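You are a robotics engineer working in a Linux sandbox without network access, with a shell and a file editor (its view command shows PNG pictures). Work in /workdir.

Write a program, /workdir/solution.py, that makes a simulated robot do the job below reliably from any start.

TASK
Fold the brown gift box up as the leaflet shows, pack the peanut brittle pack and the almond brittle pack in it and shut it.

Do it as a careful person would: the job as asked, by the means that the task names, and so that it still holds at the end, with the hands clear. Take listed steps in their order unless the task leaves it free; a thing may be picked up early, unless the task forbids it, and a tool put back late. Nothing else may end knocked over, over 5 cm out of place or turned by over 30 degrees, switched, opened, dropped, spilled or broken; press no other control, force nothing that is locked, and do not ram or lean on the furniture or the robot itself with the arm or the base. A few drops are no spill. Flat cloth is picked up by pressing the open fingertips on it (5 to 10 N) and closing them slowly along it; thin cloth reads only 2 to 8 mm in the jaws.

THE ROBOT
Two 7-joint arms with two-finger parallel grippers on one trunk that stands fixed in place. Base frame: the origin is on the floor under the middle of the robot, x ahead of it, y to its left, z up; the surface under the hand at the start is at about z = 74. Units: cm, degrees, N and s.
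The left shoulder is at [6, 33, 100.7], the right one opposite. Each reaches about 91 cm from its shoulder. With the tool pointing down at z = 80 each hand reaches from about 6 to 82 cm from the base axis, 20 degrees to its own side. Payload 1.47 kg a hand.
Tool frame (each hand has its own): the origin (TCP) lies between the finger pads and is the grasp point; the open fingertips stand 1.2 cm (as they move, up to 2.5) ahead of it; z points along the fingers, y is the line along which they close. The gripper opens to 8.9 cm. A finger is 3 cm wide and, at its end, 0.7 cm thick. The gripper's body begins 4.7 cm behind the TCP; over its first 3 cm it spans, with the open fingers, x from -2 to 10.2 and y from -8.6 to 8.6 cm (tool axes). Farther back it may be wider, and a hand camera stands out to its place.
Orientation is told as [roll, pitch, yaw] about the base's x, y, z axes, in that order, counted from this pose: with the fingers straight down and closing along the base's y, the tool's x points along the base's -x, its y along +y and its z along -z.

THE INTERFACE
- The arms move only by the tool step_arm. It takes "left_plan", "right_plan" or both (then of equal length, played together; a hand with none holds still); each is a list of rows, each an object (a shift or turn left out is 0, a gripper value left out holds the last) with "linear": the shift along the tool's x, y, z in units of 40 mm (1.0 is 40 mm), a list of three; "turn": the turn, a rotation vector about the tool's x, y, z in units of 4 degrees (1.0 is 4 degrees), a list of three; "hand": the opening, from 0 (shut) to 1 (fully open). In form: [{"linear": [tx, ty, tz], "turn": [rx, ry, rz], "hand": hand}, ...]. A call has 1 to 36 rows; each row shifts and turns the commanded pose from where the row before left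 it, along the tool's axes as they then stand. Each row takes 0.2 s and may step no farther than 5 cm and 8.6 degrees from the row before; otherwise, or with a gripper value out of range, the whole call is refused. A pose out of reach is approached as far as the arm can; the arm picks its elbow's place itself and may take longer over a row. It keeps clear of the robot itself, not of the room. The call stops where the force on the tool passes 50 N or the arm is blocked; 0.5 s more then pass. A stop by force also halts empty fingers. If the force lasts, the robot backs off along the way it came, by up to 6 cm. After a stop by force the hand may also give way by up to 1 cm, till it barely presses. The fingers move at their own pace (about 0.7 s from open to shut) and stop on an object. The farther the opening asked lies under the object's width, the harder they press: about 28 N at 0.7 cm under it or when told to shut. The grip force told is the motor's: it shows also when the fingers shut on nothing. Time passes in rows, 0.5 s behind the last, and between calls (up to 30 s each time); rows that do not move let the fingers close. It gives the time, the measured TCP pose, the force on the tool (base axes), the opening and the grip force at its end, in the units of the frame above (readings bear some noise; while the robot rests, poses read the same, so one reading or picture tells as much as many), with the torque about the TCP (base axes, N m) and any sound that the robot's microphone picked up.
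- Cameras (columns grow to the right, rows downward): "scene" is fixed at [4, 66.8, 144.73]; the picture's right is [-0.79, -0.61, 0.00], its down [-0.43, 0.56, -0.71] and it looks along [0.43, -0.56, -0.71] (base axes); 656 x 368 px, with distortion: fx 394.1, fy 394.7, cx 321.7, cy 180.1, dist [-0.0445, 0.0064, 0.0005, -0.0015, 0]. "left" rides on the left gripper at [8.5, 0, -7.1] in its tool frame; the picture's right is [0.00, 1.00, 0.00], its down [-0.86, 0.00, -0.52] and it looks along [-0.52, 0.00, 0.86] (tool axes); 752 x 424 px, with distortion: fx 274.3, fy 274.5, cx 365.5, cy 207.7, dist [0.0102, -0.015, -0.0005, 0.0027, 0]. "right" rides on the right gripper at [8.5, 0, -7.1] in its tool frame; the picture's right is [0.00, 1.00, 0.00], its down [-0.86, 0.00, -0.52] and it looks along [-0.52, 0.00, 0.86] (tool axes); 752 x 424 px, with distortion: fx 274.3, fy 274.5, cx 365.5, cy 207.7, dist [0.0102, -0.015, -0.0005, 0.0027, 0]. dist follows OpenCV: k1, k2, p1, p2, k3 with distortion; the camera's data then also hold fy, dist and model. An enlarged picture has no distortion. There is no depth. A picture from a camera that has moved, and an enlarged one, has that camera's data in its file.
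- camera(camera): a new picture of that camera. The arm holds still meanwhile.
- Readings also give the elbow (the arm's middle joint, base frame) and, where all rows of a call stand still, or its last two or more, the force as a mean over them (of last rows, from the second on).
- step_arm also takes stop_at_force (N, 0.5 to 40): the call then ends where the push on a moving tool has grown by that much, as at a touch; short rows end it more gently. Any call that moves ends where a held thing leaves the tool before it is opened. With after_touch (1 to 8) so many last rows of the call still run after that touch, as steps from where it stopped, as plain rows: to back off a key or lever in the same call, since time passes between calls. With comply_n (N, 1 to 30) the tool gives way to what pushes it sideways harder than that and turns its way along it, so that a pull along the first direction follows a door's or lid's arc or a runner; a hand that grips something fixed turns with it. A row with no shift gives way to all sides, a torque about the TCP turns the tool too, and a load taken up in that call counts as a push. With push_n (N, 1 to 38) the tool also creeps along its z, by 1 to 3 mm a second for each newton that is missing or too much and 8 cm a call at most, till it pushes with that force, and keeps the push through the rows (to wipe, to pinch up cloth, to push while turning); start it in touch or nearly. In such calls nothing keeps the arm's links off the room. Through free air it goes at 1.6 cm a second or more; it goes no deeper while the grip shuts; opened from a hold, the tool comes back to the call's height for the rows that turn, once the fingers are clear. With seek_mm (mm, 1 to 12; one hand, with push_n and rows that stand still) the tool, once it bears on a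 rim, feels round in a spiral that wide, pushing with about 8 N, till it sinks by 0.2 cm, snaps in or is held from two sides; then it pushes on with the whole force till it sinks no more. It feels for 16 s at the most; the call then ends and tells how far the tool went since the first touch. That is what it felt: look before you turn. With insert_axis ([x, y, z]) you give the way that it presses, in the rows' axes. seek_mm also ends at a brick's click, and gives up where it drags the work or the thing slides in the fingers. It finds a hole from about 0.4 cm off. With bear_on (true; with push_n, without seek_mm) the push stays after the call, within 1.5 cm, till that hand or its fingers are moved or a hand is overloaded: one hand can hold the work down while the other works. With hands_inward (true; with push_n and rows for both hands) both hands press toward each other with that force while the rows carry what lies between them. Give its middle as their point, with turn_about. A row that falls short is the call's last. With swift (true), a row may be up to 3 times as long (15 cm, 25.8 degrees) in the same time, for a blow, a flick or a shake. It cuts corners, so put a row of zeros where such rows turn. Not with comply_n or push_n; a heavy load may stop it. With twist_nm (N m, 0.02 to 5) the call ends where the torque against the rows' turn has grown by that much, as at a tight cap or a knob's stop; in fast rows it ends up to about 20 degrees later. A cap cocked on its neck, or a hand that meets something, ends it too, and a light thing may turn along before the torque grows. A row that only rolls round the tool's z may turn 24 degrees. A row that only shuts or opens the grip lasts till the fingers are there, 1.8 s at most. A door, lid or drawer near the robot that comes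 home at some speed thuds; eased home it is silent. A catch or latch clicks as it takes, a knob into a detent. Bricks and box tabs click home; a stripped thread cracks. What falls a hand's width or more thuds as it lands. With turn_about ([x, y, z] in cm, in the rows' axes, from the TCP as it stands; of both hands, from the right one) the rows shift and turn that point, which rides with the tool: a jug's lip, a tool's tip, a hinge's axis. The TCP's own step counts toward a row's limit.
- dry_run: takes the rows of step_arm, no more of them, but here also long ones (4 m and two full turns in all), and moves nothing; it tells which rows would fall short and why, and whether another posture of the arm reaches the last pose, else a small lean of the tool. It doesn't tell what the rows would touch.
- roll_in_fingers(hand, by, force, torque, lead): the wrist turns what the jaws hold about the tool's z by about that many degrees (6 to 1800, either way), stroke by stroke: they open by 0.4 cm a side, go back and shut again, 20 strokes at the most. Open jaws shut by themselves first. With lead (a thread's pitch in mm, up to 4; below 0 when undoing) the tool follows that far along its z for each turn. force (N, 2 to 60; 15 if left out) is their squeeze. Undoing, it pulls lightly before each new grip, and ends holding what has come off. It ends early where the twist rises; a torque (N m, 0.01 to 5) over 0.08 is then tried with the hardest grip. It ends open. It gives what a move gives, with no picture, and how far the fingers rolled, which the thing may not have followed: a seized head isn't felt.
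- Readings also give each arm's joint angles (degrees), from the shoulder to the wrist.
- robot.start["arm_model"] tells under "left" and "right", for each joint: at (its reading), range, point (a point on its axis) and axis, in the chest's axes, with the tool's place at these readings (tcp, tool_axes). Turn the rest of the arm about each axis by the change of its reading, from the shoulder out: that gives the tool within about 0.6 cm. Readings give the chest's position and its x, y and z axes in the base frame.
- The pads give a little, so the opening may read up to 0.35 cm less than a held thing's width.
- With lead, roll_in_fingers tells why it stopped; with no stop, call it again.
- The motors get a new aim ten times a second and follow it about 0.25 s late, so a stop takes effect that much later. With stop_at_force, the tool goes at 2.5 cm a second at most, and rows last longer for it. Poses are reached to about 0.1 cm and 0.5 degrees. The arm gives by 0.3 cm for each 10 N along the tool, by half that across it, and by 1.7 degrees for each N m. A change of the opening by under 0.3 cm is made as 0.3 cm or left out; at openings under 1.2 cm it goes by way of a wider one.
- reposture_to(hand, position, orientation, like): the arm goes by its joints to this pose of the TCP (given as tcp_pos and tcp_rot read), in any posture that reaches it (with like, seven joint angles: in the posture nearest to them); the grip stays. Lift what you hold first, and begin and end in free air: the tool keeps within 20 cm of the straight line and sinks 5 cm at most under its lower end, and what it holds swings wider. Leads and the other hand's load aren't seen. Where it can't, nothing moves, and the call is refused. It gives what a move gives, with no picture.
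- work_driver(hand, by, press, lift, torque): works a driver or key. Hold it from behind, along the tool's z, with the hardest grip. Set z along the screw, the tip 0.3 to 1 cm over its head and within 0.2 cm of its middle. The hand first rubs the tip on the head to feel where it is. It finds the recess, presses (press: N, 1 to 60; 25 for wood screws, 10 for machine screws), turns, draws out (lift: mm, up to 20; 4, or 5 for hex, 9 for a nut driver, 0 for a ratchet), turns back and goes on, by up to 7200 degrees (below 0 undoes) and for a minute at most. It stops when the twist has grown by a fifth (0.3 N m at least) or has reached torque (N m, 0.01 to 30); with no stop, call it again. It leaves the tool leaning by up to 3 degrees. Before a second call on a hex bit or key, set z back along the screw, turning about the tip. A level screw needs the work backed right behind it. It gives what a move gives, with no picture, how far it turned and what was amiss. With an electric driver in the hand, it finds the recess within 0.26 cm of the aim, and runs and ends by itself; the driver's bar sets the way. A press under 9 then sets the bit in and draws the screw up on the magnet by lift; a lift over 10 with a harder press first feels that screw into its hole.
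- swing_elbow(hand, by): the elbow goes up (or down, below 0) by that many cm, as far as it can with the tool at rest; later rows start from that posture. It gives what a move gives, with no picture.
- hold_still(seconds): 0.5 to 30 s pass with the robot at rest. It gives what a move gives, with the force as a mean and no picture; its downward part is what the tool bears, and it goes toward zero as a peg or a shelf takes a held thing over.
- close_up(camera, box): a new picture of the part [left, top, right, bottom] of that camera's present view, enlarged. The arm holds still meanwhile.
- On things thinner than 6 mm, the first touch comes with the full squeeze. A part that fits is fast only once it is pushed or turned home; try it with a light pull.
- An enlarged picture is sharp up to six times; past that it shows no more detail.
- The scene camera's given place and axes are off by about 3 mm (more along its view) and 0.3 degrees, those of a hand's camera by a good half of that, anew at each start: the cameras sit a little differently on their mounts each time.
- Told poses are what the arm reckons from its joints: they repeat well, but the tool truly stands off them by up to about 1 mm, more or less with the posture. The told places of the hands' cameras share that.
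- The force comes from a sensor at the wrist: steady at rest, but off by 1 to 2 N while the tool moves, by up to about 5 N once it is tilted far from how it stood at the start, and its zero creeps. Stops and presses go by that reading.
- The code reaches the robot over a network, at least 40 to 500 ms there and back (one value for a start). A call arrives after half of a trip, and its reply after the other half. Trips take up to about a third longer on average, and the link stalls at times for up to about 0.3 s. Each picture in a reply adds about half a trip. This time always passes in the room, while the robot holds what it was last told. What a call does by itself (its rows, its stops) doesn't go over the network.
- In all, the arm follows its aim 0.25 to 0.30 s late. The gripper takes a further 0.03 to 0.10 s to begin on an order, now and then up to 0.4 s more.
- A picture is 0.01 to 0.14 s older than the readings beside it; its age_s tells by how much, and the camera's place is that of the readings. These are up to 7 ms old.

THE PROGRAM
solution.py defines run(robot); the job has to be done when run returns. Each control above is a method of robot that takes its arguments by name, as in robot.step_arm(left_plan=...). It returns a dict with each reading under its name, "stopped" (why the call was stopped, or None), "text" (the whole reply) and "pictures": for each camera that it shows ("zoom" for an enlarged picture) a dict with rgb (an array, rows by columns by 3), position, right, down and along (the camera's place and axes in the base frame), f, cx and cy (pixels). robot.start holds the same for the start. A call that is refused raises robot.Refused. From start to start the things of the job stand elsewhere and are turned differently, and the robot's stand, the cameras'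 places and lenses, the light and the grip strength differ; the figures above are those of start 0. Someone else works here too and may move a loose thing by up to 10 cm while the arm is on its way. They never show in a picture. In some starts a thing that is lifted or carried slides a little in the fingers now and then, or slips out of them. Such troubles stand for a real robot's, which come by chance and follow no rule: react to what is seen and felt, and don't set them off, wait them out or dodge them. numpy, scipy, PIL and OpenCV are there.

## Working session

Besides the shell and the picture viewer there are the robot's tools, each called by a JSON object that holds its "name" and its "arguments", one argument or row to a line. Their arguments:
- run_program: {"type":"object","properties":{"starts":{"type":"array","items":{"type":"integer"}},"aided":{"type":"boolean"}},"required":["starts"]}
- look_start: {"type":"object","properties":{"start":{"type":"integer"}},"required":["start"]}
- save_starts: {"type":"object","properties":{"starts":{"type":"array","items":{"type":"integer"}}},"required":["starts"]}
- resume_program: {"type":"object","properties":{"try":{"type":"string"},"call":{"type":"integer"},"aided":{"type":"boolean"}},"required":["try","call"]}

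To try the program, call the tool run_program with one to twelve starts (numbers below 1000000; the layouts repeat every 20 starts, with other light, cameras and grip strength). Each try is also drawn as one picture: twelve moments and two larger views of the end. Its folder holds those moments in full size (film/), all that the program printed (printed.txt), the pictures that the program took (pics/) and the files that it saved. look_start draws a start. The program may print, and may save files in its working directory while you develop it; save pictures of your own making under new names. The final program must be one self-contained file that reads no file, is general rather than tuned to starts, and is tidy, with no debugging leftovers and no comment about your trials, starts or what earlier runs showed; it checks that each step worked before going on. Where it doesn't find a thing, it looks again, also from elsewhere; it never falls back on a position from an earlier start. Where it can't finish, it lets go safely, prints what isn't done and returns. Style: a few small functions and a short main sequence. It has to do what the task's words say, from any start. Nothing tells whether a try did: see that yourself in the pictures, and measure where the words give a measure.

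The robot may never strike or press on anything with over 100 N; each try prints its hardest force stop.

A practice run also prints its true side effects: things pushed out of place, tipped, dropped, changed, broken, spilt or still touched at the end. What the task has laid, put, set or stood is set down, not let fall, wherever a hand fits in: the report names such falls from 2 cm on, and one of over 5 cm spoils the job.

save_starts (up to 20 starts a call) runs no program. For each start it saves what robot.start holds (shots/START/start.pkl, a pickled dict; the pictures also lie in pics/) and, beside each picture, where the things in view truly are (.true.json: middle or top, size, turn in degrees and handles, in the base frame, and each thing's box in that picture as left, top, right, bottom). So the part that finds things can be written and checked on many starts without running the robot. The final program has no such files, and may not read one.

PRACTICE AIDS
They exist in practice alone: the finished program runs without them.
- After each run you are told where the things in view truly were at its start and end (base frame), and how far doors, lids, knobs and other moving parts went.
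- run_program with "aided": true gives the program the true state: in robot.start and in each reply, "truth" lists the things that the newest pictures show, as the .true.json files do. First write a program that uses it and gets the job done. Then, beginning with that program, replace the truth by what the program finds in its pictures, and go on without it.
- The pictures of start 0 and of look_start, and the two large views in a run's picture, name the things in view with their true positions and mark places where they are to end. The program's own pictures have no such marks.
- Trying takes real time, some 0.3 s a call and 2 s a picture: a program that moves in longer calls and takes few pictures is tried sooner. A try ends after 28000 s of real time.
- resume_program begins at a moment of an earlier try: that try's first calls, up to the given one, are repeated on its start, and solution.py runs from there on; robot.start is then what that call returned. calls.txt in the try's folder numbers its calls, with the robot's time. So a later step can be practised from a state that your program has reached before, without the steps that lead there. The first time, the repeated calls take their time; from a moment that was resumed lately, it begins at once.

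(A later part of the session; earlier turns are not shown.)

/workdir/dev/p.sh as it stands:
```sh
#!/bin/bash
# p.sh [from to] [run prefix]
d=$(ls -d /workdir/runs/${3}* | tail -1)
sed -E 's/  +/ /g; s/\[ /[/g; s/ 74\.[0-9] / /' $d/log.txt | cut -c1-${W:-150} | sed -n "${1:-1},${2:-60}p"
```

{"name": "resume_program", "arguments": {
  "try": "runs/084_start0",
  "call": 457,
  "aided": true
}}

```text
start 0: the program ran to its end; ended at 1200 s after 231 calls; force stops 0; side effects: none; picture: runs/086_start0/film.png
truly, at the start (base frame, cm): brown gift box middle [40.0, 13.7, 74.1], turned 7.0 degrees; peanut brittle pack middle [53.2, -29.4, 75.7], turned 146.0 degrees; brown gift box inside top [39.9, 13.8, 74.3], turned 7.0 degrees; almond brittle pack middle [45.4, -24.2, 75.7], turned 146.0 degrees; brown gift box right side middle [50.8, 15.1, 74.1], turned to 0.0 degrees (shut 90.0, open 0.0); brittle board middle [49.3, -26.8, 74.4], turned 146.0 degrees; brown gift box front wall middle [41.2, 3.8, 74.1], turned to -0.0 degrees (shut 90.0, open 0.0); brown gift box right front ear middle [52.1, 5.0, 74.1], turned to -0.0 degrees (shut 90.0, open 0.0); brown gift box wall top middle [41.6, 1.3, 74.1], turned to -0.0 degrees (shut 90.0, open 0.0); brown gift box inner wall middle [41.9, -1.3, 74.1], turned to 0.0 degrees (shut 90.0, open 0.0); brown gift box back wall middle [38.7, 23.5, 74.1], turned to -0.0 degrees (shut 90.0, open 0.0); brown gift box right back ear middle [49.5, 24.8, 74.1], turned to 0.0 degrees (shut 90.0, open 0.0); brown gift box left side middle [29.1, 12.3, 74.1], turned to 0.0 degrees (shut 90.0, open 0.0); brown gift box left front ear middle [30.5, 2.2, 74.1], turned to -0.0 degrees (shut 90.0, open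 0.0); brown gift box left back ear middle [27.9, 22.1, 74.1], turned to 0.0 degrees (shut 90.0, open 0.0); brown gift box lid middle [37.5, 32.8, 74.1], turned to 0.0 degrees (shut 90.0, open 0.0)
truly, at the end (base frame, cm): brown gift box middle [46.3, 11.4, 74.1], turned 0.0 degrees; brown gift box inside top [46.3, 11.6, 74.3], turned 0.0 degrees; brown gift box left lid wing middle [38.2, 11.6, 76.6], turned to 94.5 degrees (shut 90.0, open 0.0); brown gift box left side middle [37.6, 11.3, 76.4], turned to 89.4 degrees (shut 90.0, open 0.0); brown gift box lid middle [46.3, 11.9, 78.4], turned to 92.6 degrees (shut 90.0, open 0.0); brown gift box wall top middle [46.3, 4.0, 78.7], turned to 89.0 degrees (shut 90.0, open 0.0); brown gift box left back ear middle [40.1, 18.7, 76.4], turned to 89.5 degrees (shut 90.0, open 0.0); brown gift box inner wall middle [46.3, 4.4, 76.4], turned to 90.1 degrees (shut 90.0, open 0.0); brown gift box lid flap middle [46.3, 4.8, 76.2], turned to 87.5 degrees (shut 90.0, open 0.0); brown gift box front wall middle [46.3, 3.7, 76.4], turned to 89.3 degrees (shut 90.0, open 0.0); brown gift box back wall middle [46.2, 19.1, 76.4], turned to 89.8 degrees (shut 90.0, open 0.0); brittle board middle [49.3, -26.8, 74.4], turned 146.0 degrees; brown gift box right lid wing middle [54.3, 11.7, 76.6], turned to 96.0 degrees (shut 90.0, open 0.0); brown gift box right side middle [54.9, 11.4, 76.4], turned to 89.4 degrees (shut 90.0, open 0.0)
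truly, parts that move: brown gift box right side turns from 90 (shut) to 0 (open) degrees: 0 at the start, 0 to 89.4 on the way, 89.4 at the end; brown gift box front wall turns from 90 (shut) to 0 (open) degrees: -0 at the start, -0 to 89.4 on the way, 89.3 at the end; brown gift box right front ear turns from 90 (shut) to 0 (open) degrees: -0 at the start, -0 to 89.6 on the way, 89.6 at the end; brown gift box wall top turns from 90 (shut) to 0 (open) degrees: -0 at the start, -0 to 89 on the way, 89 at the end; brown gift box inner wall turns from 90 (shut) to 0 (open) degrees: 0 at the start, 0 to 90.1 on the way, 90.1 at the end; brown gift box back wall turns from 90 (shut) to 0 (open) degrees: -0 at the start, -0 to 90.6 on the way, 89.8 at the end; brown gift box right back ear turns from 90 (shut) to 0 (open) degrees: 0 at the start, 0 to 90.5 on the way, 89.5 at the end; brown gift box left side turns from 90 (shut) to 0 (open) degrees: 0 at the start, 0 to 89.4 on the way, 89.4 at the end
```

```bash
cd /workdir; W=150 dev/p.sh 1 130 | grep -vE "refit|bend|pack|in box|near"
```

```text
== open_lid 829 [46.2 11.6 0.3] T None 
pinned r 0 0 20 w6.2 | BW=4 IW=90 L=8 LBE=89 LF=56 LLW=95 LS=89 P=53.2,-29.4,75.7,146 RBE=89 RLW=96 RS=89 WT=89 box=46.1,11.6,0
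under l -1 0 0 w0.0 | BW=7 L=14
up l 0 0 0 w0.0 | BW=38 FW=89 L=56
down l 0 1 2 w0.0 | L=71
low l 0 0 0 w0.0 | L=58
touch [0.03 11.6 0.3 ] l 0 2 3 w0.0 | BW=44 L=62
arc l 0 1 0 w0.0 | BW=55 L=51 box=46.1,11.6,0,1
held l 0 2 2 w0.0 | BW=89 L=33 LBE=90 RBE=90 box=46.1,11.6,0
rest l 0 0 0 w0.0 | BW=46 L=29
 card to [7.75] l 0 0 0 w0.0 | 
grasp 4.96 7.4 r 0 0 0 w5.0 | A=45.4,-24.2,75.7,146 P=53.1,-29.3,75.7,146 RFE=90 box=46.2,11.7,0
carried 7.5 r 0 0 -1 w5.0 | LFE=90 P=49.7,-2.7,78.9,1
down r -1 -1 4 w5.0 | P=49.7,12.3,75.2,0 box=46.2,11.8,0
grasp 4.96 7.2 r 0 0 0 w5.0 | A=45.5,-24.3,75.7,146
carried 7.6 r 0 0 -1 w5.0 | A=42.7,-2.9,78.6,0
down r -1 -1 4 w5.0 | A=42.6,12.1,75.2,0
== shut 1058 [46.2 12.2 0.4] T 46.2,11.8,0 BW=46 IW=90 L=29 LBE=90 LF=56 LLW=95 LS=89 P=49.7,12.3,75.2,0 RBE=90 RLW=96 RS=89 WT=89 FW=89 A=42.6,12.1,7
pinned r -1 0 20 w6.1 | 
low l 0 0 1 w0.0 | A=42.6,12.1,75.2,1 BW=54 L=36
touch [0.05 11.76 0.29] l 0 1 1 w0.0 | BW=60 L=39
arc l 0 0 0 w0.0 | BW=62 L=42
held l 0 3 1 w0.0 | BW=89 L=33
over l 1 1 1 w0.0 | BW=75 L=38
(91, 45, 2.4, 15) l 0 2 1 w0.0 | BW=90 L=47
(91, 56, 2.8, 15) l 0 2 1 w0.0 | L=58
(91, 64, 3.8, 15) l 0 2 1 w0.0 | L=66
(91, 69, 5, 15) l -1 9 7 w0.0 | BW=91 LBE=91
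in r -1 -3 0 w5.9 | A=42.6,11.8,75.2,1 BW=89 L=70 LBE=90 LF=107 P=49.7,12.1,75.2,0 box=46.2,11.5,0
hold r -1 1 7 w6.0 | A=42.6,11.8,75.2,0 L=71
(91, 80, 5.2, 6) l -6 10 19 w0.0 | A=42.7,11.8,75.2,0 BW=90 LF=108 P=49.7,12,75.2,0
(91, 92, 5.3, 0) l -1 3 8 w0.0 | A=42.7,11.7,75.2,0 BW=91 L=91 LF=90 P=49.8,12,75.2,0 box=46.3,11.4,0
off l 0 0 0 w0.0 | BW=90 LF=89
pressed l 0 0 2 w6.0 | L=93 LF=88 LLW=94
off l 0 0 0 w6.0 | 
rest l 0 0 0 w6.0 | 
 lid below [5.5] 0.0
== end 1199 [46.2 11.9 0.3] T 46.3,11.4,0 BW=90 IW=90 L=93 LBE=90 LF=88 LLW=94 LS=89 P=49.8,12,75.2,0 RBE=90 RLW=96 RS=89 WT=89 FW=89 A=42.7,11.7,75.2
```

```bash
cd /workdir; wc -l dev/*.py; cat dev/core.py dev/see.py
```

```text
   17 dev/b.py
   66 dev/base.py
  220 dev/core.py
   97 dev/dbg.py
   12 dev/e1.py
   13 dev/e2.py
    3 dev/e3.py
   34 dev/e4.py
   15 dev/e5.py
   47 dev/fitc.py
  363 dev/fold.py
  217 dev/fold_061.py
   12 dev/m4.py
  168 dev/main.py
   12 dev/mont.py
   19 dev/rect.py
  213 dev/see.py
   45 dev/smoke.py
    6 dev/sub.py
   15 dev/top.py
    8 dev/truth.py
   13 dev/util.py
    9 dev/v1.py
    9 dev/v10.py
   16 dev/v2.py
   15 dev/v3.py
   13 dev/v4.py
   12 dev/v5.py
   24 dev/v6.py
    9 dev/v7.py
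   12 dev/v8.py
   27 dev/v9.py
    9 dev/vv.py
 1770 total
"""Fold the gift box up as its leaflet shows, put the two brittle packs in and shut it.

Places on the box are (u, v, z) in cm from the middle of its floor: u along the front wall, v toward the lid, z up.
Creases spring back, so each flap is folded well beyond the angle at which it is to stay.
"""
import re
from collections import namedtuple

import cv2
import numpy as np
from scipy.ndimage import map_coordinates
from scipy.spatial.transform import Rotation

U, V, UP = np.eye(3)
DOWN = np.diag([-1.0, 1.0, -1.0])
TABLE, CARD = 74.0, 0.3
FULL, HALF = 8.87, 4.4


class Trouble(Exception):
    """A step could not be done."""


def attempts(trouble, count=3):
    """Count the tries at something, and give up when they run out."""
    yield from range(count)
    raise Trouble(trouble)


# ---- Geometry

def vec(*values):
    return np.array(values, float)


def turn(axis, degrees):
    return Rotation.from_euler(axis, degrees, degrees=True).as_matrix()


def tool(yaw, roll=0.0, pitch=0.0):
    """Fingers down, turned by yaw, then the hand leant toward -y (roll) and +x (pitch)."""
    return turn('y', pitch) @ turn('x', roll) @ turn('z', yaw) @ DOWN


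def leaning(axes, toward, degrees):
    return Rotation.from_rotvec(np.cross(UP, toward) * degrees, degrees=True).as_matrix() @ axes


def arc(hinge, start, toward, radii, angles):
    """Points round a crease."""
    return [hinge + r * (start * np.cos(a) + toward * np.sin(a)) for r, a in np.broadcast(radii, np.radians(angles))]


def tip_reach(width):
    """How far the fingertips stand ahead of the TCP at this opening."""
    return np.sqrt(30.25 - (width / 2 - 0.89) ** 2) - 2.98


class Frame:
    """A place and heading on the table."""

    def __init__(self, x, y, yaw):
        self.origin, self.yaw, self.axes = vec(x, y, TABLE), yaw, turn('z', yaw)

    def point(self, p):
        return self.origin + np.asarray(p, float) @ self.axes.T

    def local(self, p):
        return (np.asarray(p, float) - self.origin) @ self.axes

    def is_near(self, other, distance=0.8, degrees=3):
        return bool(other) and (np.linalg.norm(self.origin - other.origin) < distance
                                and abs((self.yaw - other.yaw + 180) % 360 - 180) < degrees)

    def pose(self, tip, axes, width, pad=(0, 0, 0)):
        """The TCP pose that puts the fingertips' middle, or the edge of the pad facing `pad`, at tip."""
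        across = axes[:, 1] * np.sign(axes[:, 1] @ pad) * width / 2
        return self.point(np.asarray(tip, float) + across - axes[:, 2] * tip_reach(width)), self.axes @ axes


# ---- The arms

class Hand:
    """One arm, with the pose that it was last told."""

    def __init__(self, robot, side):
        self.robot, self.side, self.reply, self.other = robot, side, robot.start, None
        self.aim = self.measured()
        self.zero, self.camera_error = vec(0, 0, 0), vec(0, 0, 0)
        self.pinning, self.clicks = False, 0

    def call(self, control, **arguments):
        self.reply = control(**arguments)
        self.clicks += ''.join(re.findall('heard:.*', self.reply['text'])).count('click')
        log(self)  #D

    def read(self, name):
        return np.array(self.reply[f'{self.side}_{name}'], float)

    def measured(self):
        return self.read('tcp_pos'), turn('xyz', self.read('tcp_rot')) @ DOWN

    def route(self, poses, step, swing):
        """The poses, filled in so that each is one row from the one before."""
        route, (p, axes) = [], self.aim
        for goal, goal_axes in poses:
            twist = Rotation.from_matrix(axes.T @ goal_axes).as_rotvec()
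            n = int(max(np.linalg.norm(goal - p) / step, np.degrees(np.linalg.norm(twist)) / swing) - 1e-6) + 1
            route += [(p + (goal - p) * i / n, axes @ Rotation.from_rotvec(twist * i / n).as_matrix())
                      for i in range(1, n + 1)]
            p, axes = goal, goal_axes
        return route

    def move(self, *poses, step=3.5, swing=7.0, width=None, settle=0, carrying=False, **options):
        """Go through the poses; tell whether the last was reached. Losing a touched thing stops only a carry."""
        route = self.route(poses, step, swing)
        route += [route[-1] if route else self.aim] * settle
        while route:
            part = route[:36]
            rows = [{'linear': ((q - p) @ axes / 4).tolist(),
                     'turn': (Rotation.from_matrix(axes.T @ after).as_rotvec(degrees=True) / 4).tolist()}
                    for (p, axes), (q, after) in zip([self.aim] + part, part)]
            if width is not None:
                rows = [dict(row, hand=min(width / FULL, 1.0)) for row in rows]
            self.call(self.robot.step_arm, **{self.side + '_plan': rows}, **options)
            why = self.reply['stopped'] or ''
            if not why and 'out of reach' not in self.reply['text']:
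                self.aim, route = part[-1], route[36:]
                continue
            self.aim = self.measured()
            self.other.resume(self.reply)
            if carrying or 'left the tool' not in why:
                return False
            route = self.route(route[max(int(re.search(r'row (\d+)', why)[1]) - 2, 0):], step, swing)
        return True

    def resume(self, reply):
        """A stop of the other arm slackens this one too: take up the old pose again."""
        self.reply, before = reply, self.aim
        self.aim = self.measured()
        if np.linalg.norm(before[0] - self.aim[0]) > 0.3:
            self.move(before, step=1)

    def swing_to(self, pose, yaw):
        """Go by the joints, elbow up, to a pose in free air; yaw tells how the wrist is to be wound."""
        p, axes = pose
        sign = 1 if self.side == 'left' else -1
        bearing = np.degrees(np.arctan2(33 - sign * p[1], p[0] - 6))
        like = vec(bearing, 15, 0, 110, 0, 80, np.clip(bearing - 180 + sign * yaw, -170, 170))
        angles = Rotation.from_matrix(axes @ DOWN).as_euler('xyz', degrees=True)
        self.call(self.robot.reposture_to, hand=self.side, position=p.tolist(), orientation=angles.tolist(),
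                  like=like.tolist())
        self.aim = self.measured()
        self.move(pose)

    def shift(self, *by, **options):
        return self.move((self.aim[0] + by, self.aim[1]), **options)

    def back_off(self, distance, **options):
        self.shift(*(-distance * self.aim[1][:, 2]), **options)

    def grip(self, width):
        self.move(width=width, settle=4)
        return float(self.read('grip_width'))

    def wait(self, seconds):
        self.call(self.robot.hold_still, seconds=seconds)

    def tare(self):
        self.move(settle=3)
        self.zero = self.read('ft_force')

    def push(self):
        """The force that the tool puts on what it touches."""
        return self.zero - self.read('ft_force')

    def give(self):
        """How far the tool yields for each newton, as a matrix: a little in each joint and a little all round."""
        model, spin, offset, lines = self.robot.start['arm_model'][self.side], np.eye(3), np.zeros(3), []
        for axis, point, by in zip(model['axis'], model['point'], self.read('joint angles') - model['at']):
            axis, point = spin @ axis, spin @ point + offset
            lines.append((axis, point))
            step = Rotation.from_rotvec(axis * by, degrees=True).as_matrix()
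            spin, offset = step @ spin, step @ (offset - point) + point
        levers = np.array([np.cross(axis, spin @ model['tcp'] + offset - point) for axis, point in lines])
        return 12e-6 * levers.T @ levers + 0.018 * np.eye(3)

    def touch(self, way, most, force=2.0, step=0.12):
        """Creep along way, by at most that far, until the tool meets something."""
        for _ in np.arange(0, most, step):
            if self.push() @ way > force:
                return True
            self.shift(*(way * step), settle=2)
        return self.push() @ way > force

    def bear(self, force, rounds=3):
        """Make the tool, which is in touch, push with this force; less where the arm would bend too far."""
        for _ in range(rounds):
            bent = self.aim[0] - self.measured()[0] + self.give() @ (force - self.push())
            goal = force * min(1, 3.2 / np.linalg.norm(bent))
            if np.linalg.norm(goal - self.push()) > 0.8 + 0.05 * np.linalg.norm(goal):
                self.shift(*(self.give() @ (goal - self.push())), step=0.4, settle=2)
        return np.linalg.norm(goal - self.push()) < 2.5 + 0.15 * np.linalg.norm(goal)

    def pin(self, box, at, axes, force, low=None, width=6):
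        """Press the spread fingertips down on the box; tell whether they hold it."""
        low = low or CARD + abs(axes[2, 0]) * 1.5
        self.move(box.pose((*at, low + 7), axes, width), width=width)
        self.move(box.pose((*at, low + 0.6), axes, width))
        self.tare()
        self.pinning = True
        self.move(box.pose((*at, low), axes, width), step=0.4, settle=1)
        return self.touch(-UP, 0.8) and self.bear(-force * UP)

    def unpin(self):
        if self.pinning:
            self.pinning = False
            self.bear(-8 * UP, rounds=1)
            self.shift(*(self.give() @ UP * 16), step=0.5)
            self.back_off(9)


# ---- Seeing

# Right halves of outlines, front to back, as (u, v, height); height 0 starts a stretch that is no firm edge.
FRONT = [(0, -16.95, .3), (3.1, -16.95, 0), (3.2, -17.25, .3), (6.2, -17.25, 0), (6.3, -16.95, .3), (8, -16.95, .3),
         (8.35, -13, 0)]
SIDES = [(8.9, -13, .3), (11.85, -13, .3), (12.85, -11.05, .3), (12.85, -7.4, 0), (13.05, -7.2, .3), (13.05, 7.45, 0),
         (12.9, 7.6, .3), (12.9, 10.6, .3), (11.9, 12.6, 0)]
LID = [(8.7, 12.6, 0), (10.4, 14.2, .3), (11.85, 16.8, .3), (11.85, 24.3, .3), (8.2, 25.7, 0), (7.7, 26.4, .3),
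       (6.5, 30.1, .3), (0, 30.1, 0)]
WALLS = [(0, -7.8, 4.75), (8.75, -7.8, 4.5), (8.75, 7.5, 0)]
BLANK, OPEN = FRONT + SIDES + LID, FRONT + [(8.7, -13, 0)] + LID
TRAY, RIM, BACK = WALLS + LID, WALLS + [(0, 7.5, 0)], [(0, 12.6, 0)] + LID
PACK = [(0, -5.4, 1.8), (2.6, -5.4, 1.8), (2.6, 5.4, 1.8), (0, 5.4, 0)]


def corners(shape):
    """The whole outline of a shape, counterclockwise."""
    half = np.array(shape, float) * (1, 1, 0)
    return np.vstack([half, half[::-1] * (-1, 1, 1)])


def edges(shape):
    """Points along a shape's firm edges, at their heights, and the outward normals there."""
    points, normals = [], []
    for (u, v, height), (u2, v2, _) in zip(shape, shape[1:]):
        length = np.hypot(u2 - u, v2 - v)
        for t in np.arange(0.4, length - 0.3, 0.4) / length if height else []:
            for side in (1, -1):
                points.append((side * (u + t * (u2 - u)), v + t * (v2 - v), height))
                normals.append((side * (v2 - v) / length, (u - u2) / length, 0))
    return np.array(points), np.array(normals)


class View:
    """A picture's colours, as logarithms against those of the table, at places in the room."""

    def __init__(self, picture, error):
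        self.camera, self.position = picture, picture['position'] + error
        light = np.log(cv2.GaussianBlur(picture['rgb'].astype(np.float32), (0, 0), 0.8) + 3)
        self.light = light - np.median(light[light[..., 2] >= np.percentile(light[..., 2], 80)], axis=0)
        self.light[self.light.max(axis=2) < -1.65] = np.nan

    def at(self, points):
        """Red, green and blue at these points; not a number where they are out of sight."""
        c = self.camera
        x, y, z = ((points - self.position) @ c[axis] for axis in ('right', 'down', 'along'))
        x, y = np.clip(vec(x, y) / np.maximum(z, 1e-3), -1.6, 1.6)
        (k1, k2, p1, p2, k3), r2 = c.get('dist', [0] * 5), x * x + y * y
        k = 1 + r2 * (k1 + r2 * (k2 + r2 * k3))
        column = c['cx'] + c['f'] * (x * k + 2 * p1 * x * y + p2 * (r2 + 2 * x * x))
        row = c['cy'] + c.get('fy', c['f']) * (y * k + 2 * p2 * x * y + p1 * (r2 + 2 * y * y))
        return [map_coordinates(self.light[..., i], [row, column], order=1, cval=np.nan) for i in range(3)]

    def is_bare(self, points):
        """Whether the table shows through most of these points."""
        return np.mean(brown(*self.at(points)) < 0.5) > 0.5


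def brown(r, g, b):
    return np.clip((r - b - 0.05) / 0.32, 0, 1)


def red(r, g, b):
    return np.nan_to_num(np.clip((r - g - 0.2) / 0.3, 0, 1))


def green(r, g, b):
    return np.nan_to_num(np.clip((g - r + 0.05) / 0.22, 0, 1))


def search(view, colour, shape, yaws, height=0.0, cell=0.5):
    """Where on the table a shape is best filled with this colour and ringed by others, and how well."""
    x, y = np.mgrid[5:95:cell, -70:80:cell]
    seen = colour(*view.at(np.stack([x, y, x * 0 + TABLE + height], axis=-1)))
    seen = np.float32(np.nan_to_num(2 * seen - 1))
    outline, best = corners(shape), (None, -1)
    reach = int((np.linalg.norm(outline, axis=1).max() + 3) / cell)
    for yaw in yaws:
        inside = np.zeros((2 * reach + 1,) * 2, np.float32)
        cv2.fillPoly(inside, [np.int32(((outline @ turn('z', yaw).T)[:, 1::-1] / cell + reach) * 16)], 1, shift=4)
        ring = cv2.dilate(inside, np.ones((int(4 / cell) + 1,) * 2)) - inside
        score = cv2.filter2D(seen, -1, inside / inside.sum() - ring / ring.sum(), borderType=cv2.BORDER_CONSTANT) / 2
        i = np.where((x > 27) & (y < 55), score, -1).argmax()
        if score.flat[i] > best[1]:
            best = Frame(x.flat[i], y.flat[i], yaw), score.flat[i]
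    return best


def refine(view, colour, shape, frame, base=0.0):
    """Fit a shape's outline, and the camera's height, to the edges near it; also give the share that was found."""
    points, normals = edges(shape)
    for span in (1.6, 1.0, 0.6, 0.4, 0.4):
        p, n = frame.point(points + base * UP), normals @ frame.axes.T
        p[:, 2] -= points[:, 2] * (((view.position - p) * n).sum(axis=1) > 0)
        offsets = np.arange(-span, span + 0.01, 0.04)
        inner, outer = (colour(*view.at(p[:, None] + n[:, None] * (offsets + by)[:, None])) for by in (-0.15, 0.15))
        rise = np.nan_to_num(inner - outer)
        peak = np.maximum(rise - 0.7 * rise.max(axis=1, keepdims=True), 1e-9)
        miss, sharp = peak @ offsets / peak.sum(axis=1), rise.max(axis=1) > 0.3
        scale = ((view.position - p) * n).sum(axis=1) / (view.position[2] - TABLE)
        slope = np.c_[n[:, :2], np.cross(p - frame.origin, n)[:, 2] * np.pi / 180, scale]
        change = np.zeros(4)
        for _ in range(6):
            weighted = slope.T * (sharp / (1 + ((miss - slope @ change) / (0.3 * span)) ** 2)) ** 2
            change = np.linalg.solve(weighted @ slope + np.diag([.05, .05, .01, 1]), weighted @ miss)
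        frame = Frame(*(frame.origin[:2] + change[:2]), frame.yaw + change[2])
        view.position = view.position + change[3] * UP
    return frame, np.mean(sharp & (abs(miss) < 0.25))


def hover(hand, spot, height=36, yaw=180):
    """Hold the camera over a spot, looking straight down; the hand is then on its -x side at yaw 180, +y at 90."""
    axes = turn('z', yaw) @ tool(0, 0, 31)
    tcp = vec(*spot[:2], TABLE + height) - axes @ vec(8.5, 0, -7.1)
    hand.swing_to((tcp, axes), yaw if hand.side == 'left' else yaw - 360)


def glance(hand):
    picture = hand.robot.camera(camera=hand.side)['pictures'][hand.side]
    keep(hand, picture)  #D
    return View(picture, hand.aim[1] @ hand.camera_error)


def look(hand, spot, height=36, yaw=180):
    hover(hand, spot, height, yaw)
    return glance(hand)


def locate(view, shape, guess=None):
    """The box's frame, from a guess that is nearly right or else from a search; None if it is not seen."""
    if guess:
        box, found = refine(view, brown, shape, guess)
        print('  refit', (box.origin - guess.origin)[:2], round(box.yaw - guess.yaw, 1), round(found, 2))  #D
        if found > 0.5:
            return box
    yaws = guess.yaw + np.arange(-40, 41, 4) if guess else range(-180, 180, 4)
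    box, score = search(view, brown, shape, yaws, cell=1)
    box, found = refine(view, brown, shape, box)
    print('  search', box.origin[:2], round(box.yaw, 1), round(score, 2), round(found, 2))  #D
    return box if score > 0.4 and found > 0.35 else None


def survey(hand, shape, guess=None, over=1):
    """Look down on the box, from other places if need be; give its frame and the view."""
    spot, height = (guess.point(over * V), 36) if guess else (vec(48, 18, 0), 42)
    for dx, dy, dz, yaw in [(0, 0, 0, 180), (-3, -5, 6, 180), (0, 8, 5, 0)]:
        view = look(hand, spot + (dx, dy, 0), height + dz, yaw)
        box = locate(view, shape, guess)
        if box:
            return box, view
    raise Trouble('the box was not found')


def calibrate(hand, box):
    """Find the camera's sideways error: it changes sign when the hand turns half round."""
    first, second = (locate(look(hand, box.point(6 * V), yaw=yaw), BLANK, box) for yaw in (0, 180))
    if first and first.is_near(second, 1.6):
        hand.camera_error = hand.camera_error + (first.point(6 * V) - second.point(6 * V)) @ hand.aim[1] / 2
    print('  camera', hand.camera_error)  #D


def board_edge(view, box):
    """How far to the left the coloured things on the blank's right reach."""
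    x, y = np.mgrid[30:72:0.5, -40:box.origin[1]:0.5]
    points = np.stack([x, y, x * 0 + TABLE], axis=-1)
    u, v, _ = np.moveaxis(box.local(points), -1, 0)
    light = view.at(points)
    taken = (brown(*light) + green(*light) > 0.6) & ((abs(u) > 14) | (abs(v - 6.4) > 24.7))
    return y[cv2.morphologyEx(np.uint8(taken), cv2.MORPH_OPEN, np.ones((4, 4))) > 0].max(initial=-40)


def angle_seen(hand, box, flap):
    """Look how far a flap is folded: the table shows wherever its edge has passed."""
    view = look(hand, box.point((flap.hinge + flap.out * flap.length) * V), yaw=90)
    along = np.outer(np.linspace(-3, 3, 25), np.cross(flap.out, UP))
    angles = np.arange(0, 110)
    bare = [view.is_bare(box.point(p + along)) for p in arc(flap.hinge, flap.out, UP, flap.length - 0.3, angles)]
    show(hand, '  angle seen %d' % angles[bare].max(initial=0))  #D
    return angles[bare].max(initial=0)


def is_raised(hand, box):
    """Look from behind that no card is left where the back wall lay."""
    view = look(hand, box.point(38 * V), 30)
    show(hand, '  card to %s' % [v for v in np.arange(7, 20, 0.25).tolist() if np.mean(brown(*view.at(box.point([(u, v, 0) for u in np.linspace(-5, 5, 25)]))) > 0.5) > 0.3][-1:])  #D
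    return np.mean(brown(*view.at(box.point([(u, 10, 0) for u in np.linspace(-5, 5, 25)]))) > 0.5) < 0.3


def is_shut(hand, box):
    """Look from the side that no pack shows and that nothing stands up over the walls."""
    view = look(hand, box.point((-8, -3, 0)), 30)
    inside = box.point([(u, v, 2) for u in range(-7, 8) for v in range(-6, 7)])
    above = box.point([(8.2, v, 6.2) for v in np.linspace(-6, -3, 12)])
    print('  lid below', [z for z in np.arange(4, 9, 0.1).round(1).tolist() if view.is_bare(above + (z - 6.2) * UP)][:1], np.mean(green(*view.at(inside)) > 0.5))  #D
    return np.mean(green(*view.at(inside)) > 0.5) < 0.02 and view.is_bare(above)


def find_pack(hand, colour, spot):
    """Look for a pack, first over this spot, then elsewhere, and at last from nearly above it."""
    for spot in [spot[:2], spot[:2] - (5, 9), (46, -25), (44, 2), (56, -20)]:
        for _ in range(2):
            view = look(hand, spot)
            pack, score = search(view, colour, PACK, range(-30, 150, 4), 2)
            pack, found = refine(view, colour, PACK, pack, 0.6)
            print('  pack', colour.__name__, pack.origin[:2], round(pack.yaw, 1), round(score, 2), round(found, 2))  #D
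            if score < 0.25 or found < 0.35:
                break
            if np.linalg.norm(pack.origin[:2] - spot) < 12:
                return pack
            spot = pack.origin[:2]
    raise Trouble('a pack was not found')
```

```bash
cd /workdir; cat dev/fold.py
```

```text
# ---- Handling the card

Flap = namedtuple('Flap', 'hinge out length')


def drag(hand, box, goal, edge):
    """Slide the flat blank under the fingertips. It turns only while it slides, and half as far as they do."""
    by = np.clip((goal.yaw - box.yaw + 180) % 360 - 180, -45, 45)
    swept = np.vstack([corners(BLANK) @ turn('z', box.yaw + by * t).T for t in np.linspace(0, 1.2, 7)])
    spot = vec(min(max(goal.origin[0], 20 - swept[:, 0].min()), 69 - swept[:, 0].max()),
               max(goal.origin[1], edge + 4.5 - swept[:, 1].min()), TABLE)
    x, y, _ = box.origin + 1.15 * (spot - box.origin)
    turns = np.linspace(0, 1.9 * by, int(abs(by) * 1.3) + 3)
    path = [Frame(x + 1.5 * np.cos(i * np.pi / 4), y + 1.5 * np.sin(i * np.pi / 4), box.yaw + a)
            for i, a in enumerate(turns)] + [Frame(x, y, box.yaw + turns[-1])]
    if hand.pin(box, (0, 0), tool(180 - by - box.yaw), 7, width=FULL):
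        tcp, axes = box.local(hand.aim[0]), box.axes.T @ hand.aim[1]
        hand.move(*[(f.point(tcp), f.axes @ axes) for f in path], step=1.5, settle=2); show(hand,'dragged')
    hand.unpin()


def hold(hand, eye, box, shape, at, lean, force, low=None):
    """Pin the box with one hand while the other watches that it is still there; give its frame."""
    for _ in attempts('the box could not be held down'):
        hand.unpin()
        box, _ = survey(eye, shape, box)
        hand.move(box.pose((*at, 12), tool(90, lean), 6), width=6)
        if box.is_near(locate(glance(eye), shape, box)) and hand.pin(box, at, tool(90, lean), force, low):
            seen = locate(glance(eye), shape, box); show(hand,'pinned')
            if box.is_near(seen):
                return seen


def hold_tray(hand, eye, box, shape):
    """Pin the tray by the top of its front wall."""
    return hold(hand, eye, box, shape, (0, -8.5), 25, 20, 4.4)


def prise(hand, holder, box, flap, axes, force, angle=34):
    """Bend a flat flap up a little, by the friction of a pad on its edge; tell how far off its place it lay."""
    hinge, out, length = flap
    edge, way, angles = hinge + out * length, box.axes @ -out, np.linspace(4, angle, 9)
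    at = lambda gap, height: box.pose(edge + gap * out + height * UP, axes, FULL, -out)
    for force in force * vec(1, 1.1, 1.25):
        holder.bear(-36 * UP - way * force / 2)
        hand.move(at(0.6, 7), width=FULL)
        hand.move(at(0.6, 0.6))
        hand.tare()
        hand.move(at(0.6, 0.05), step=0.4, settle=1)
        hand.touch(-UP, 0.8, force=1.5, step=0.1)
        hand.shift(*(way * 0.65), step=0.3, settle=1)
        hand.touch(way, 1.2, force=5, step=0.2)
        hand.bear(way * force - 2.5 * UP)
        off, give = (at(0, 0)[0] - hand.measured()[0]) @ way, hand.give()
        start = hand.aim[0] - give @ (way * force - 1.5 * UP)
        pushes = np.add(arc(0, -out, -UP, force, angles), arc(0, UP, -out, 16 / length, angles))
        hand.move(*[(start + box.axes @ (p - edge) + give @ box.axes @ push, hand.aim[1])
                    for p, push in zip(arc(hinge, out, UP, length, angles), pushes)], step=1.5); show(hand,'flick %.2f' % off)
        held = hand.push() @ way > force / 2
        hand.move(at(0.9, 0.55 * length), step=1.5); show(hand,'off')
        if abs(off) > 0.8:
            break
        if held:
            return off
    return 0


def turn_over(hand, box, flap, axes, angle, seconds):
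    """Get a fingertip under a raised flap, push it over to this angle and let it spring back."""
    def at(beyond, angles):
        tips = arc(flap.hinge + 0.25 * UP, flap.out, UP, flap.length + np.array(beyond), angles)
        return [box.pose(tip, axes, HALF, -flap.out) for tip in tips]
    hand.move(*at(1.5, 25), width=HALF, settle=2)
    hand.move(*at([0.8, 0], 0))
    hand.move(*at([-0.45, -0.6, -0.75, -0.95, -1.15, -1.35], [4, 10, 18, 29, 45, 60]), step=flap.length / 6); show(hand,'under')
    hand.move(*at(-1.35, np.linspace(75, angle, 5)), settle=1)
    goal = hand.aim[0]
    for _ in range(2):
        hand.shift(*(goal - hand.measured()[0]), step=0.4, settle=1)
    hand.wait(seconds); show(hand,'held')
    hand.move(*at([-1.2, -1.2, -1, 0], np.linspace(angle, 45, 5)[1:]))
    hand.shift(0, 0, 6)


def fold_flap(hand, holder, box, flap, over, least, seconds, force=14):
    """Fold a flap over so far that it springs back to no less than `least` degrees, and look that it did."""
    sideways, seen = abs(flap.out @ U), 0
    yaw, above = 180 + 90 * sideways, flap.hinge + 1.4 * flap.out + 5.5 * V
    axes = leaning(tool(yaw), flap.out, 3.3)
    for attempt in attempts('a flap did not stay up'):
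        hand.swing_to(box.pose(above + 20 * UP, axes, FULL), yaw)
        hand.move(box.pose(above + 12 * UP, axes, FULL))
        if seen < 30:
            off = prise(hand, holder, box, flap._replace(hinge=flap.hinge - 1.9 * sideways * V), axes, force)
            flap = flap._replace(hinge=flap.hinge + off * flap.out)
        turn_over(hand, box, flap, axes, over + 3 * attempt * (seen >= 30), seconds)
        holder.bear(-20 * UP)
        seen = angle_seen(hand, box, flap)
        if seen >= least:
            return


def fold_ear(hand, box, side, end, axes):
    """Push an ear round its crease with one finger, then squeeze it toward its side, which the other one backs."""
    hinge, out, inward = vec(side * 8.75, end * 7.33, 2.0), end * V, -side * U
    width, gap = 5.8, 1.9 if end > 0 else 2.2
    corner, angles = out * 1.5 * abs(out @ axes[:, 0]), range(0, 121, 15)
    tips = [p + corner - n * CARD / 2 - inward * 0.7 * (n @ inward > 0.2)
            for p, n in zip(arc(hinge, out, inward, 3.9, angles), arc(0, inward, -out, 1, angles))]
    path = [box.pose(tip, axes, width, -inward) for tip in [hinge - 4 * inward + 5.4 * out] + tips]
    hand.move((path[0][0] - 6 * path[0][1][:, 2], path[0][1]), width=width)
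    hand.move(path[0])
    hand.move(*path[1:], step=0.9)
    hand.move(box.pose(hinge - out * 3 - inward * CARD / 2, axes, gap, inward), width=gap, step=0.8, settle=1)
    hand.wait(3); show(hand,'ear held')
    hand.move(path[-1], width=width, settle=1)
    hand.back_off(6, settle=1); show(hand,'ear rest')


def fold_ear_pair(hand, box, end):
    """Fold the two ears at one end in, until the table shows wherever they could stick out."""
    yaw, sides = 180 + 90 * end, (1, -1)
    outside = lambda side: [box.point([(side * u, end * v, 3.3) for v in (9.5, 10, 10.5)]) for u in np.arange(8.6, 12, 0.3)]
    for _ in attempts('an ear did not fold in'):
        axes = tool(yaw, -15 * end)
        hand.swing_to(box.pose((0, end * 14, 20), axes, FULL), 270 * end)
        for side in sides:
            fold_ear(hand, box, side, end, axes)
        view = look(hand, box.point(end * 11 * V), yaw=360 - yaw)
        sides = [side for side in sides if not all(map(view.is_bare, outside(side)))]
        print('  ears out', sides)  #D
        if not sides:
            return


def nudge(hand, box, side):
    """Push a side upright once more."""
    at = lambda u, z: box.pose((side * u, -4.5, z), tool(90), HALF, -side * U)
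    hand.move(at(10.3, 8), width=HALF)
    hand.move(at(10.3, 3), at(8.55, 3), settle=2)
    hand.move(at(10.3, 3), at(10.3, 8), step=1); show(hand,'nudged')


def raise_front(hand, holder, box):
    """Lift the front wall, with its top and the inner wall still in line, against the ears."""
    at = lambda out, z, lean: box.pose((0, -7.65 - out, z), leaning(tool(180), -V, lean), HALF, V)
    hand.move(box.pose((0, -15, 12), tool(180), FULL))
    prise(hand, holder, box, Flap(-12.5 * V, -V, 4.45), leaning(tool(180), -V, 3.3), 14, 48)
    hand.move(at(10.5, 2.5, 10), width=HALF, settle=1)
    hand.move(at(10, 0.35, 10))
    rise = [(6.3 * np.cos(np.radians(a)), 6.3 * np.sin(np.radians(a)), 40 - a / 4) for a in (30, 40, 55, 70, 85, 95)]
    hand.move(*[at(*p) for p in [(9.1, 0.4, 10), (8.2, 1.2, 20), (7.1, 1.8, 30), (5.9, 2.2, 35)] + rise], step=0.7); show(hand,'raised')
    hand.wait(1)
    hand.move(at(3, 6, 15), at(6, 5, 15), at(6, 11, 10)); show(hand,'front')


def roll_front(hand, box):
    """With shut jaws: tip the inner wall over, press the wall's top level, and swing the inner wall down."""
    at = lambda out, z: box.pose((0, -6.15 - out, z), tool(90), 0)
    hand.move(at(10.5, 12), width=0)
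    hand.move(at(10.5, 6.5))
    hand.tare()
    hand.move(at(6, 7.5), at(2.5, 8.3), at(0.8, 7.6), at(0.2, 6.4), at(0.4, 5.5), at(0.6, 5), step=0.6); show(hand,'tipped')
    for force in (18, 30):
        hand.bear(box.axes @ V * 1.5 - force * UP, rounds=2); show(hand,'level')
    hand.move(at(0.2, 3.8), at(-1.6, 4), at(-3.4, 3.9), at(-3.5, 2.6), at(-3, 1.5), at(-2.3, 1), step=0.5); show(hand,'swung')
    hand.move(at(-3, 1.8), at(-3, 9)); show(hand,'rolled')


def pinch_front(hand, box):
    """Hold the front wall up with one finger, turn the inner wall down with the other, and squeeze them together."""
    def go(out, z, lean, width, **options):
        hand.move(box.pose((0, -7.65 - out, z), leaning(tool(180), -V, lean), width, V), width=width, **options)
    go(5, 10, 20, 7)
    go(4.5, 3, 35, 7)
    go(2.3, 3.3, 35, 7, step=1)
    go(0.2, 3.7, 35, 7, step=0.7)
    go(0.2, 3.7, 35, 4.4, settle=2)
    for z, lean, width in [(3.7, 15, 4.1), (3.4, 0, 4.1), (2.3, 0, 3.6), (1.3, 0, 3.1),
                           (0.6, 0, 2.6), (0.6, 0, 2.0), (0.6, 0, 1.4), (0.6, 0, 0.5)]:
        go(0.2, z, lean, width, step=0.4, swing=4, settle=1)
    hand.wait(3); show(hand,'pinch %.1f' % hand.read('grip_force'))
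    for z, lean in [(0.9, 6), (0.6, -6), (0.9, 8), (0.6, -6), (0.9, 8), (0.6, 0)]:
        if hand.read('grip_width') > 1.2:
            go(0.2, z, lean, 0.5, swing=2, settle=2); show(hand,'rock %d' % lean)
    hand.grip(3.5); show(hand,'open')
    hand.shift(0, 0, 9)


def press_front(hand, box):
    """Press on the wall's top, so that the inner wall's tabs go home."""
    hand.move(box.pose((0, -7.3, 8), tool(180), 0), width=0, settle=2)
    hand.move(box.pose((0, -7.3, 5.3), tool(180), 0), step=1)
    hand.tare()
    hand.touch(-UP, 1.2)
    for force in (20, 30):
        hand.bear(-force * UP); show(hand,'press')
    hand.bear(-3 * UP, rounds=1)
    hand.shift(0, 0, 4)


def heel(box, v, z, lean):
    """The pose of shut jaws that lean back over the lid, with the fingertips' front edge at (v, z)."""
    axes = tool(270, -lean)
    return box.pose(vec(0, v, z) + 1.5 * axes[:, 0], axes, 0)


def on_lid(wall, lid, reach):
    """The (v, z) of the lid's outer face this far from its crease, with the back wall and the lid folded so far."""
    a, b = np.radians([wall, wall + lid])
    return vec(7.65 + 4.55 * np.cos(a) + reach * np.cos(b) + 0.15 * np.sin(b),
               0.15 + 4.55 * np.sin(a) + reach * np.sin(b) - 0.15 * np.cos(b))


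def lift_lid(hand, box, length):
    """Bend the lid up off the table a little, by the friction of the shut jaws on its far edge."""
    far = 12.2 + length
    hand.move(heel(box, far + 4, 8, -1), width=0)
    hand.move(heel(box, far + 4, 0.5, -1))
    hand.tare()
    hand.touch(-UP, 1.2, force=1.5, step=0.15)
    hand.shift(*(box.axes @ vec(0, -3.6, 0.04)), step=0.7, settle=2)
    hand.touch(box.axes @ -V, 2, force=5.5, step=0.15)
    slack = ((hand.aim[0] - heel(box, far, 0, -1)[0]) @ box.axes)[1:]
    for bend in range(10, 41, 10):
        hand.move(heel(box, *(on_lid(0, bend, length) + slack * (1, 1 + bend / 20)), -1), step=0.7); show(hand,'bend%d'%bend)
    hand.move(heel(box, far + 4, 10, 5), step=1); show(hand,'lifted %.2f' % slack[0])


def raise_lid(hand, box, length):
    """Get under the lid's edge, push it up, and slide down behind it while it is too steep to catch on the hand."""
    far, tips = 12.2 + length, arc(vec(0, 12.2, 0.5), V, UP, length - 3.5, range(20, 99, 13))
    hand.move(heel(box, far + 4, 8, 25), width=0)
    hand.move(heel(box, far + 3, 1.5, 25), heel(box, far - 1.5, 1.5, 25), heel(box, far - 4, 2, 35), step=1, swing=4); show(hand,'under')
    hand.move(*[heel(box, v, z, 35) for _, v, z in tips], step=1); show(hand,'up','right')
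    hand.move(heel(box, 10.3, 5.3, 40), step=0.7, swing=3); show(hand,'down','right')
    hand.move(heel(box, 13, 2.6, 30), heel(box, 13.2, 0.8, 6), step=0.7, swing=3); show(hand,'low','right')


def raise_back(hand, box):
    """Lever the back wall upright by its upper edge: where the lid is pushed, the lid's crease gives instead."""
    way = box.axes @ -V
    hand.tare()
    hand.touch(-UP, 1.2, force=2, step=0.15)
    hand.shift(*(0.2 * way + 0.15 * UP), settle=2)
    if hand.touch(way, 1.3, force=5, step=0.15):
        hand.bear(12 * way)
    show(hand,'touch %s' % (box.local(hand.measured()[0]) - box.local(heel(box, 0, 0, 6)[0])),'right')  #D
    (start, axes), edge = hand.aim, arc(0, V, UP, 4.7, range(6, 49, 7))
    hand.move(*[(start + box.axes @ (p - edge[0]), axes) for p in edge[1:]], step=0.3); show(hand,'arc','right')
    hand.move(heel(box, 7.65, 3.4, 15), step=0.4, swing=2)
    hand.wait(5); show(hand,'held','right')


def stand_lid(hand, box, length, flat=False):
    """Fold the back wall up with the lid, and look that it stays up."""
    for attempt in attempts('the back wall did not rise'):
        hand.swing_to(box.pose((0, 32, 22), tool(270), 0), 270)
        if flat or attempt:
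            lift_lid(hand, box, length)
        raise_lid(hand, box, length)
        raise_back(hand, box)
        hand.move(heel(box, 28, 3.4, 15), heel(box, 30, 18, 15), step=1.5); show(hand,'rest','right')
        if is_raised(hand, box):
            return


def lay_lid(hand, box):
    """Tip the raised lid back and hold it down on the table."""
    at = lambda v, z: heel(box, v - 3, z, 0)
    hand.swing_to(at(32, 26), 270)
    hand.move(at(2, 26), at(2, 18), width=0)
    tips = arc(7.65 * V + CARD * UP, V, UP, 17.5, [90, 77, 70, 57, 50, 37, 30, 22, 15, 12, 5])
    hand.move(*[at(v, z) for _, v, z in tips], step=1.5)
    hand.tare()
    hand.pinning = True
    hand.move(at(25.15, 0.6), step=0.5)
    hand.touch(-UP, 1, force=4)
    hand.bear(-12 * UP)
    hand.wait(5); show(hand,'laid')


def shut_lid(hand, guide, box):
    """One hand folds the lid down while the other, from holding the front wall, steers the tuck in behind it."""
    def push(*keys):
        hand.move(*[heel(box, *on_lid(wall, lid, reach), lean) for wall, lid, reach, lean in keys], step=0.6, swing=3); show(hand,str(keys[-1]),'right')
    upright = lambda v, z: box.pose((0, v - 1.5, z), tool(90), 6)
    hand.swing_to(heel(box, 32, 20, 0), 270)
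    hand.move(heel(box, 28, 6, 6), heel(box, 28, 0.8, 6), width=0)
    hand.move(heel(box, 13.2, 0.8, 6), step=1.2); show(hand,'low','right')
    raise_back(hand, box)
    hand.move(heel(box, 8.2, 3.4, 15), heel(box, 8.2, 6.4, 15), step=0.6); show(hand,'over','right')
    push((91, 45, 2.4, 15))
    push((91, 56, 2.8, 15))
    push((91, 64, 3.8, 15))
    push((91, 69, 5, 15))
    guide.bear(-5 * UP, rounds=1)
    guide.move(box.pose((0, -10, 5.5), tool(90, 25), 6), upright(-10, 6.8), step=0.8, swing=4)
    guide.tare()
    guide.move(upright(-9, 6.7), upright(-8.2, 6.3), upright(-7.4, 5.7), upright(-6.45, 5.1), step=0.4, settle=1); show(guide,'in')
    guide.touch(-UP, 0.8)
    guide.bear(-8 * UP, rounds=1); show(guide,'hold')
    push((91, 75, 5.1, 10), (91, 80, 5.2, 6))
    guide.move(upright(-6.6, 5.1), upright(-8, 5.3), step=0.5)
    push((91, 86, 5.3, 3), (91, 92, 5.3, 0))
    hand.shift(0, 0, 12, step=0.8); show(hand,'off')
    guide.unpin()


def press_lid(hand, box):
    """Press the lid home near its front edge, and give the creases time to set."""
    hand.swing_to(box.pose((0, -2, 20), tool(270), 6), 270)
    hand.move(box.pose((0, -4, 8), tool(270), 6), width=6)
    hand.tare()
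    hand.move(box.pose((0, -4, 5.4), tool(270), 6), step=0.3, stop_at_force=10)
    hand.touch(-UP, 1, force=8, step=0.2)
    hand.wait(10); show(hand,'pressed')
    hand.shift(0, 0, 12, step=0.8); show(hand,'off')


# ---- Handling the packs

def pick(hand, pack, colour):
    """Take a pack gently across its width, if it is still where it was seen; tell whether it is held."""
    at = lambda z: pack.pose((0, 0, z), tool(90), 7.4)
    hand.swing_to(at(14), pack.yaw - 270)
    hand.move(at(9), width=7.4, settle=2)
    seen, score = search(glance(hand), colour, PACK, [pack.yaw], 1.8)
    print('  near', (seen.origin - pack.origin)[:2], round(score, 2))  #D
    if score < 0.2 or not pack.is_near(seen, 1.6):
        return False
    if hand.move(at(1.4), step=1, stop_at_force=6):
        hand.tare()
        hand.touch(-UP, 1.8, step=0.2)
        hand.shift(0, 0, 0.9)
        if hand.grip(4.7) > 4.8 and hand.read('grip_force') > 4:
            show(hand,'grasp %.2f %.1f' % (hand.read('grip_width'), hand.read('grip_force')))  #D
            return True
    hand.grip(7.4)
    hand.move(at(9))
    return False


def set_down(hand, most):
    """Lower a held pack until it rests, and let go of it."""
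    hand.tare()
    hand.touch(-UP, most, step=0.15); show(hand,'down')
    hand.grip(6.1)
    hand.shift(0, 0, 10, step=1.5)


def put_in(hand, eye, box, u):
    """Carry a held pack low to the box, lift it over the front wall and set it down on the floor."""
    at = lambda v, z: box.pose((u, v, z), tool(90), 5.2)
    carry = lambda *poses: hand.move(*poses, step=1.5, swing=6, carrying=True) and hand.read('grip_force') > 4
    height = 4.1 if box.local(hand.aim[0])[1] < -15 else 6.4
    held = carry((vec(*hand.aim[0][:2], at(0, height)[0][2]), hand.aim[1]), at(-15, height)); show(hand,'carried %.1f' % hand.read('grip_force'))
    box = locate(glance(eye), RIM, box)
    if held and box:
        carry(at(-15, 6.4), at(0.1, 6.4), at(0.1, 2.7))
    set_down(hand, hand.aim[0][2] - TABLE - tip_reach(5.2) if hand.read('grip_force') > 4 else 0)
```

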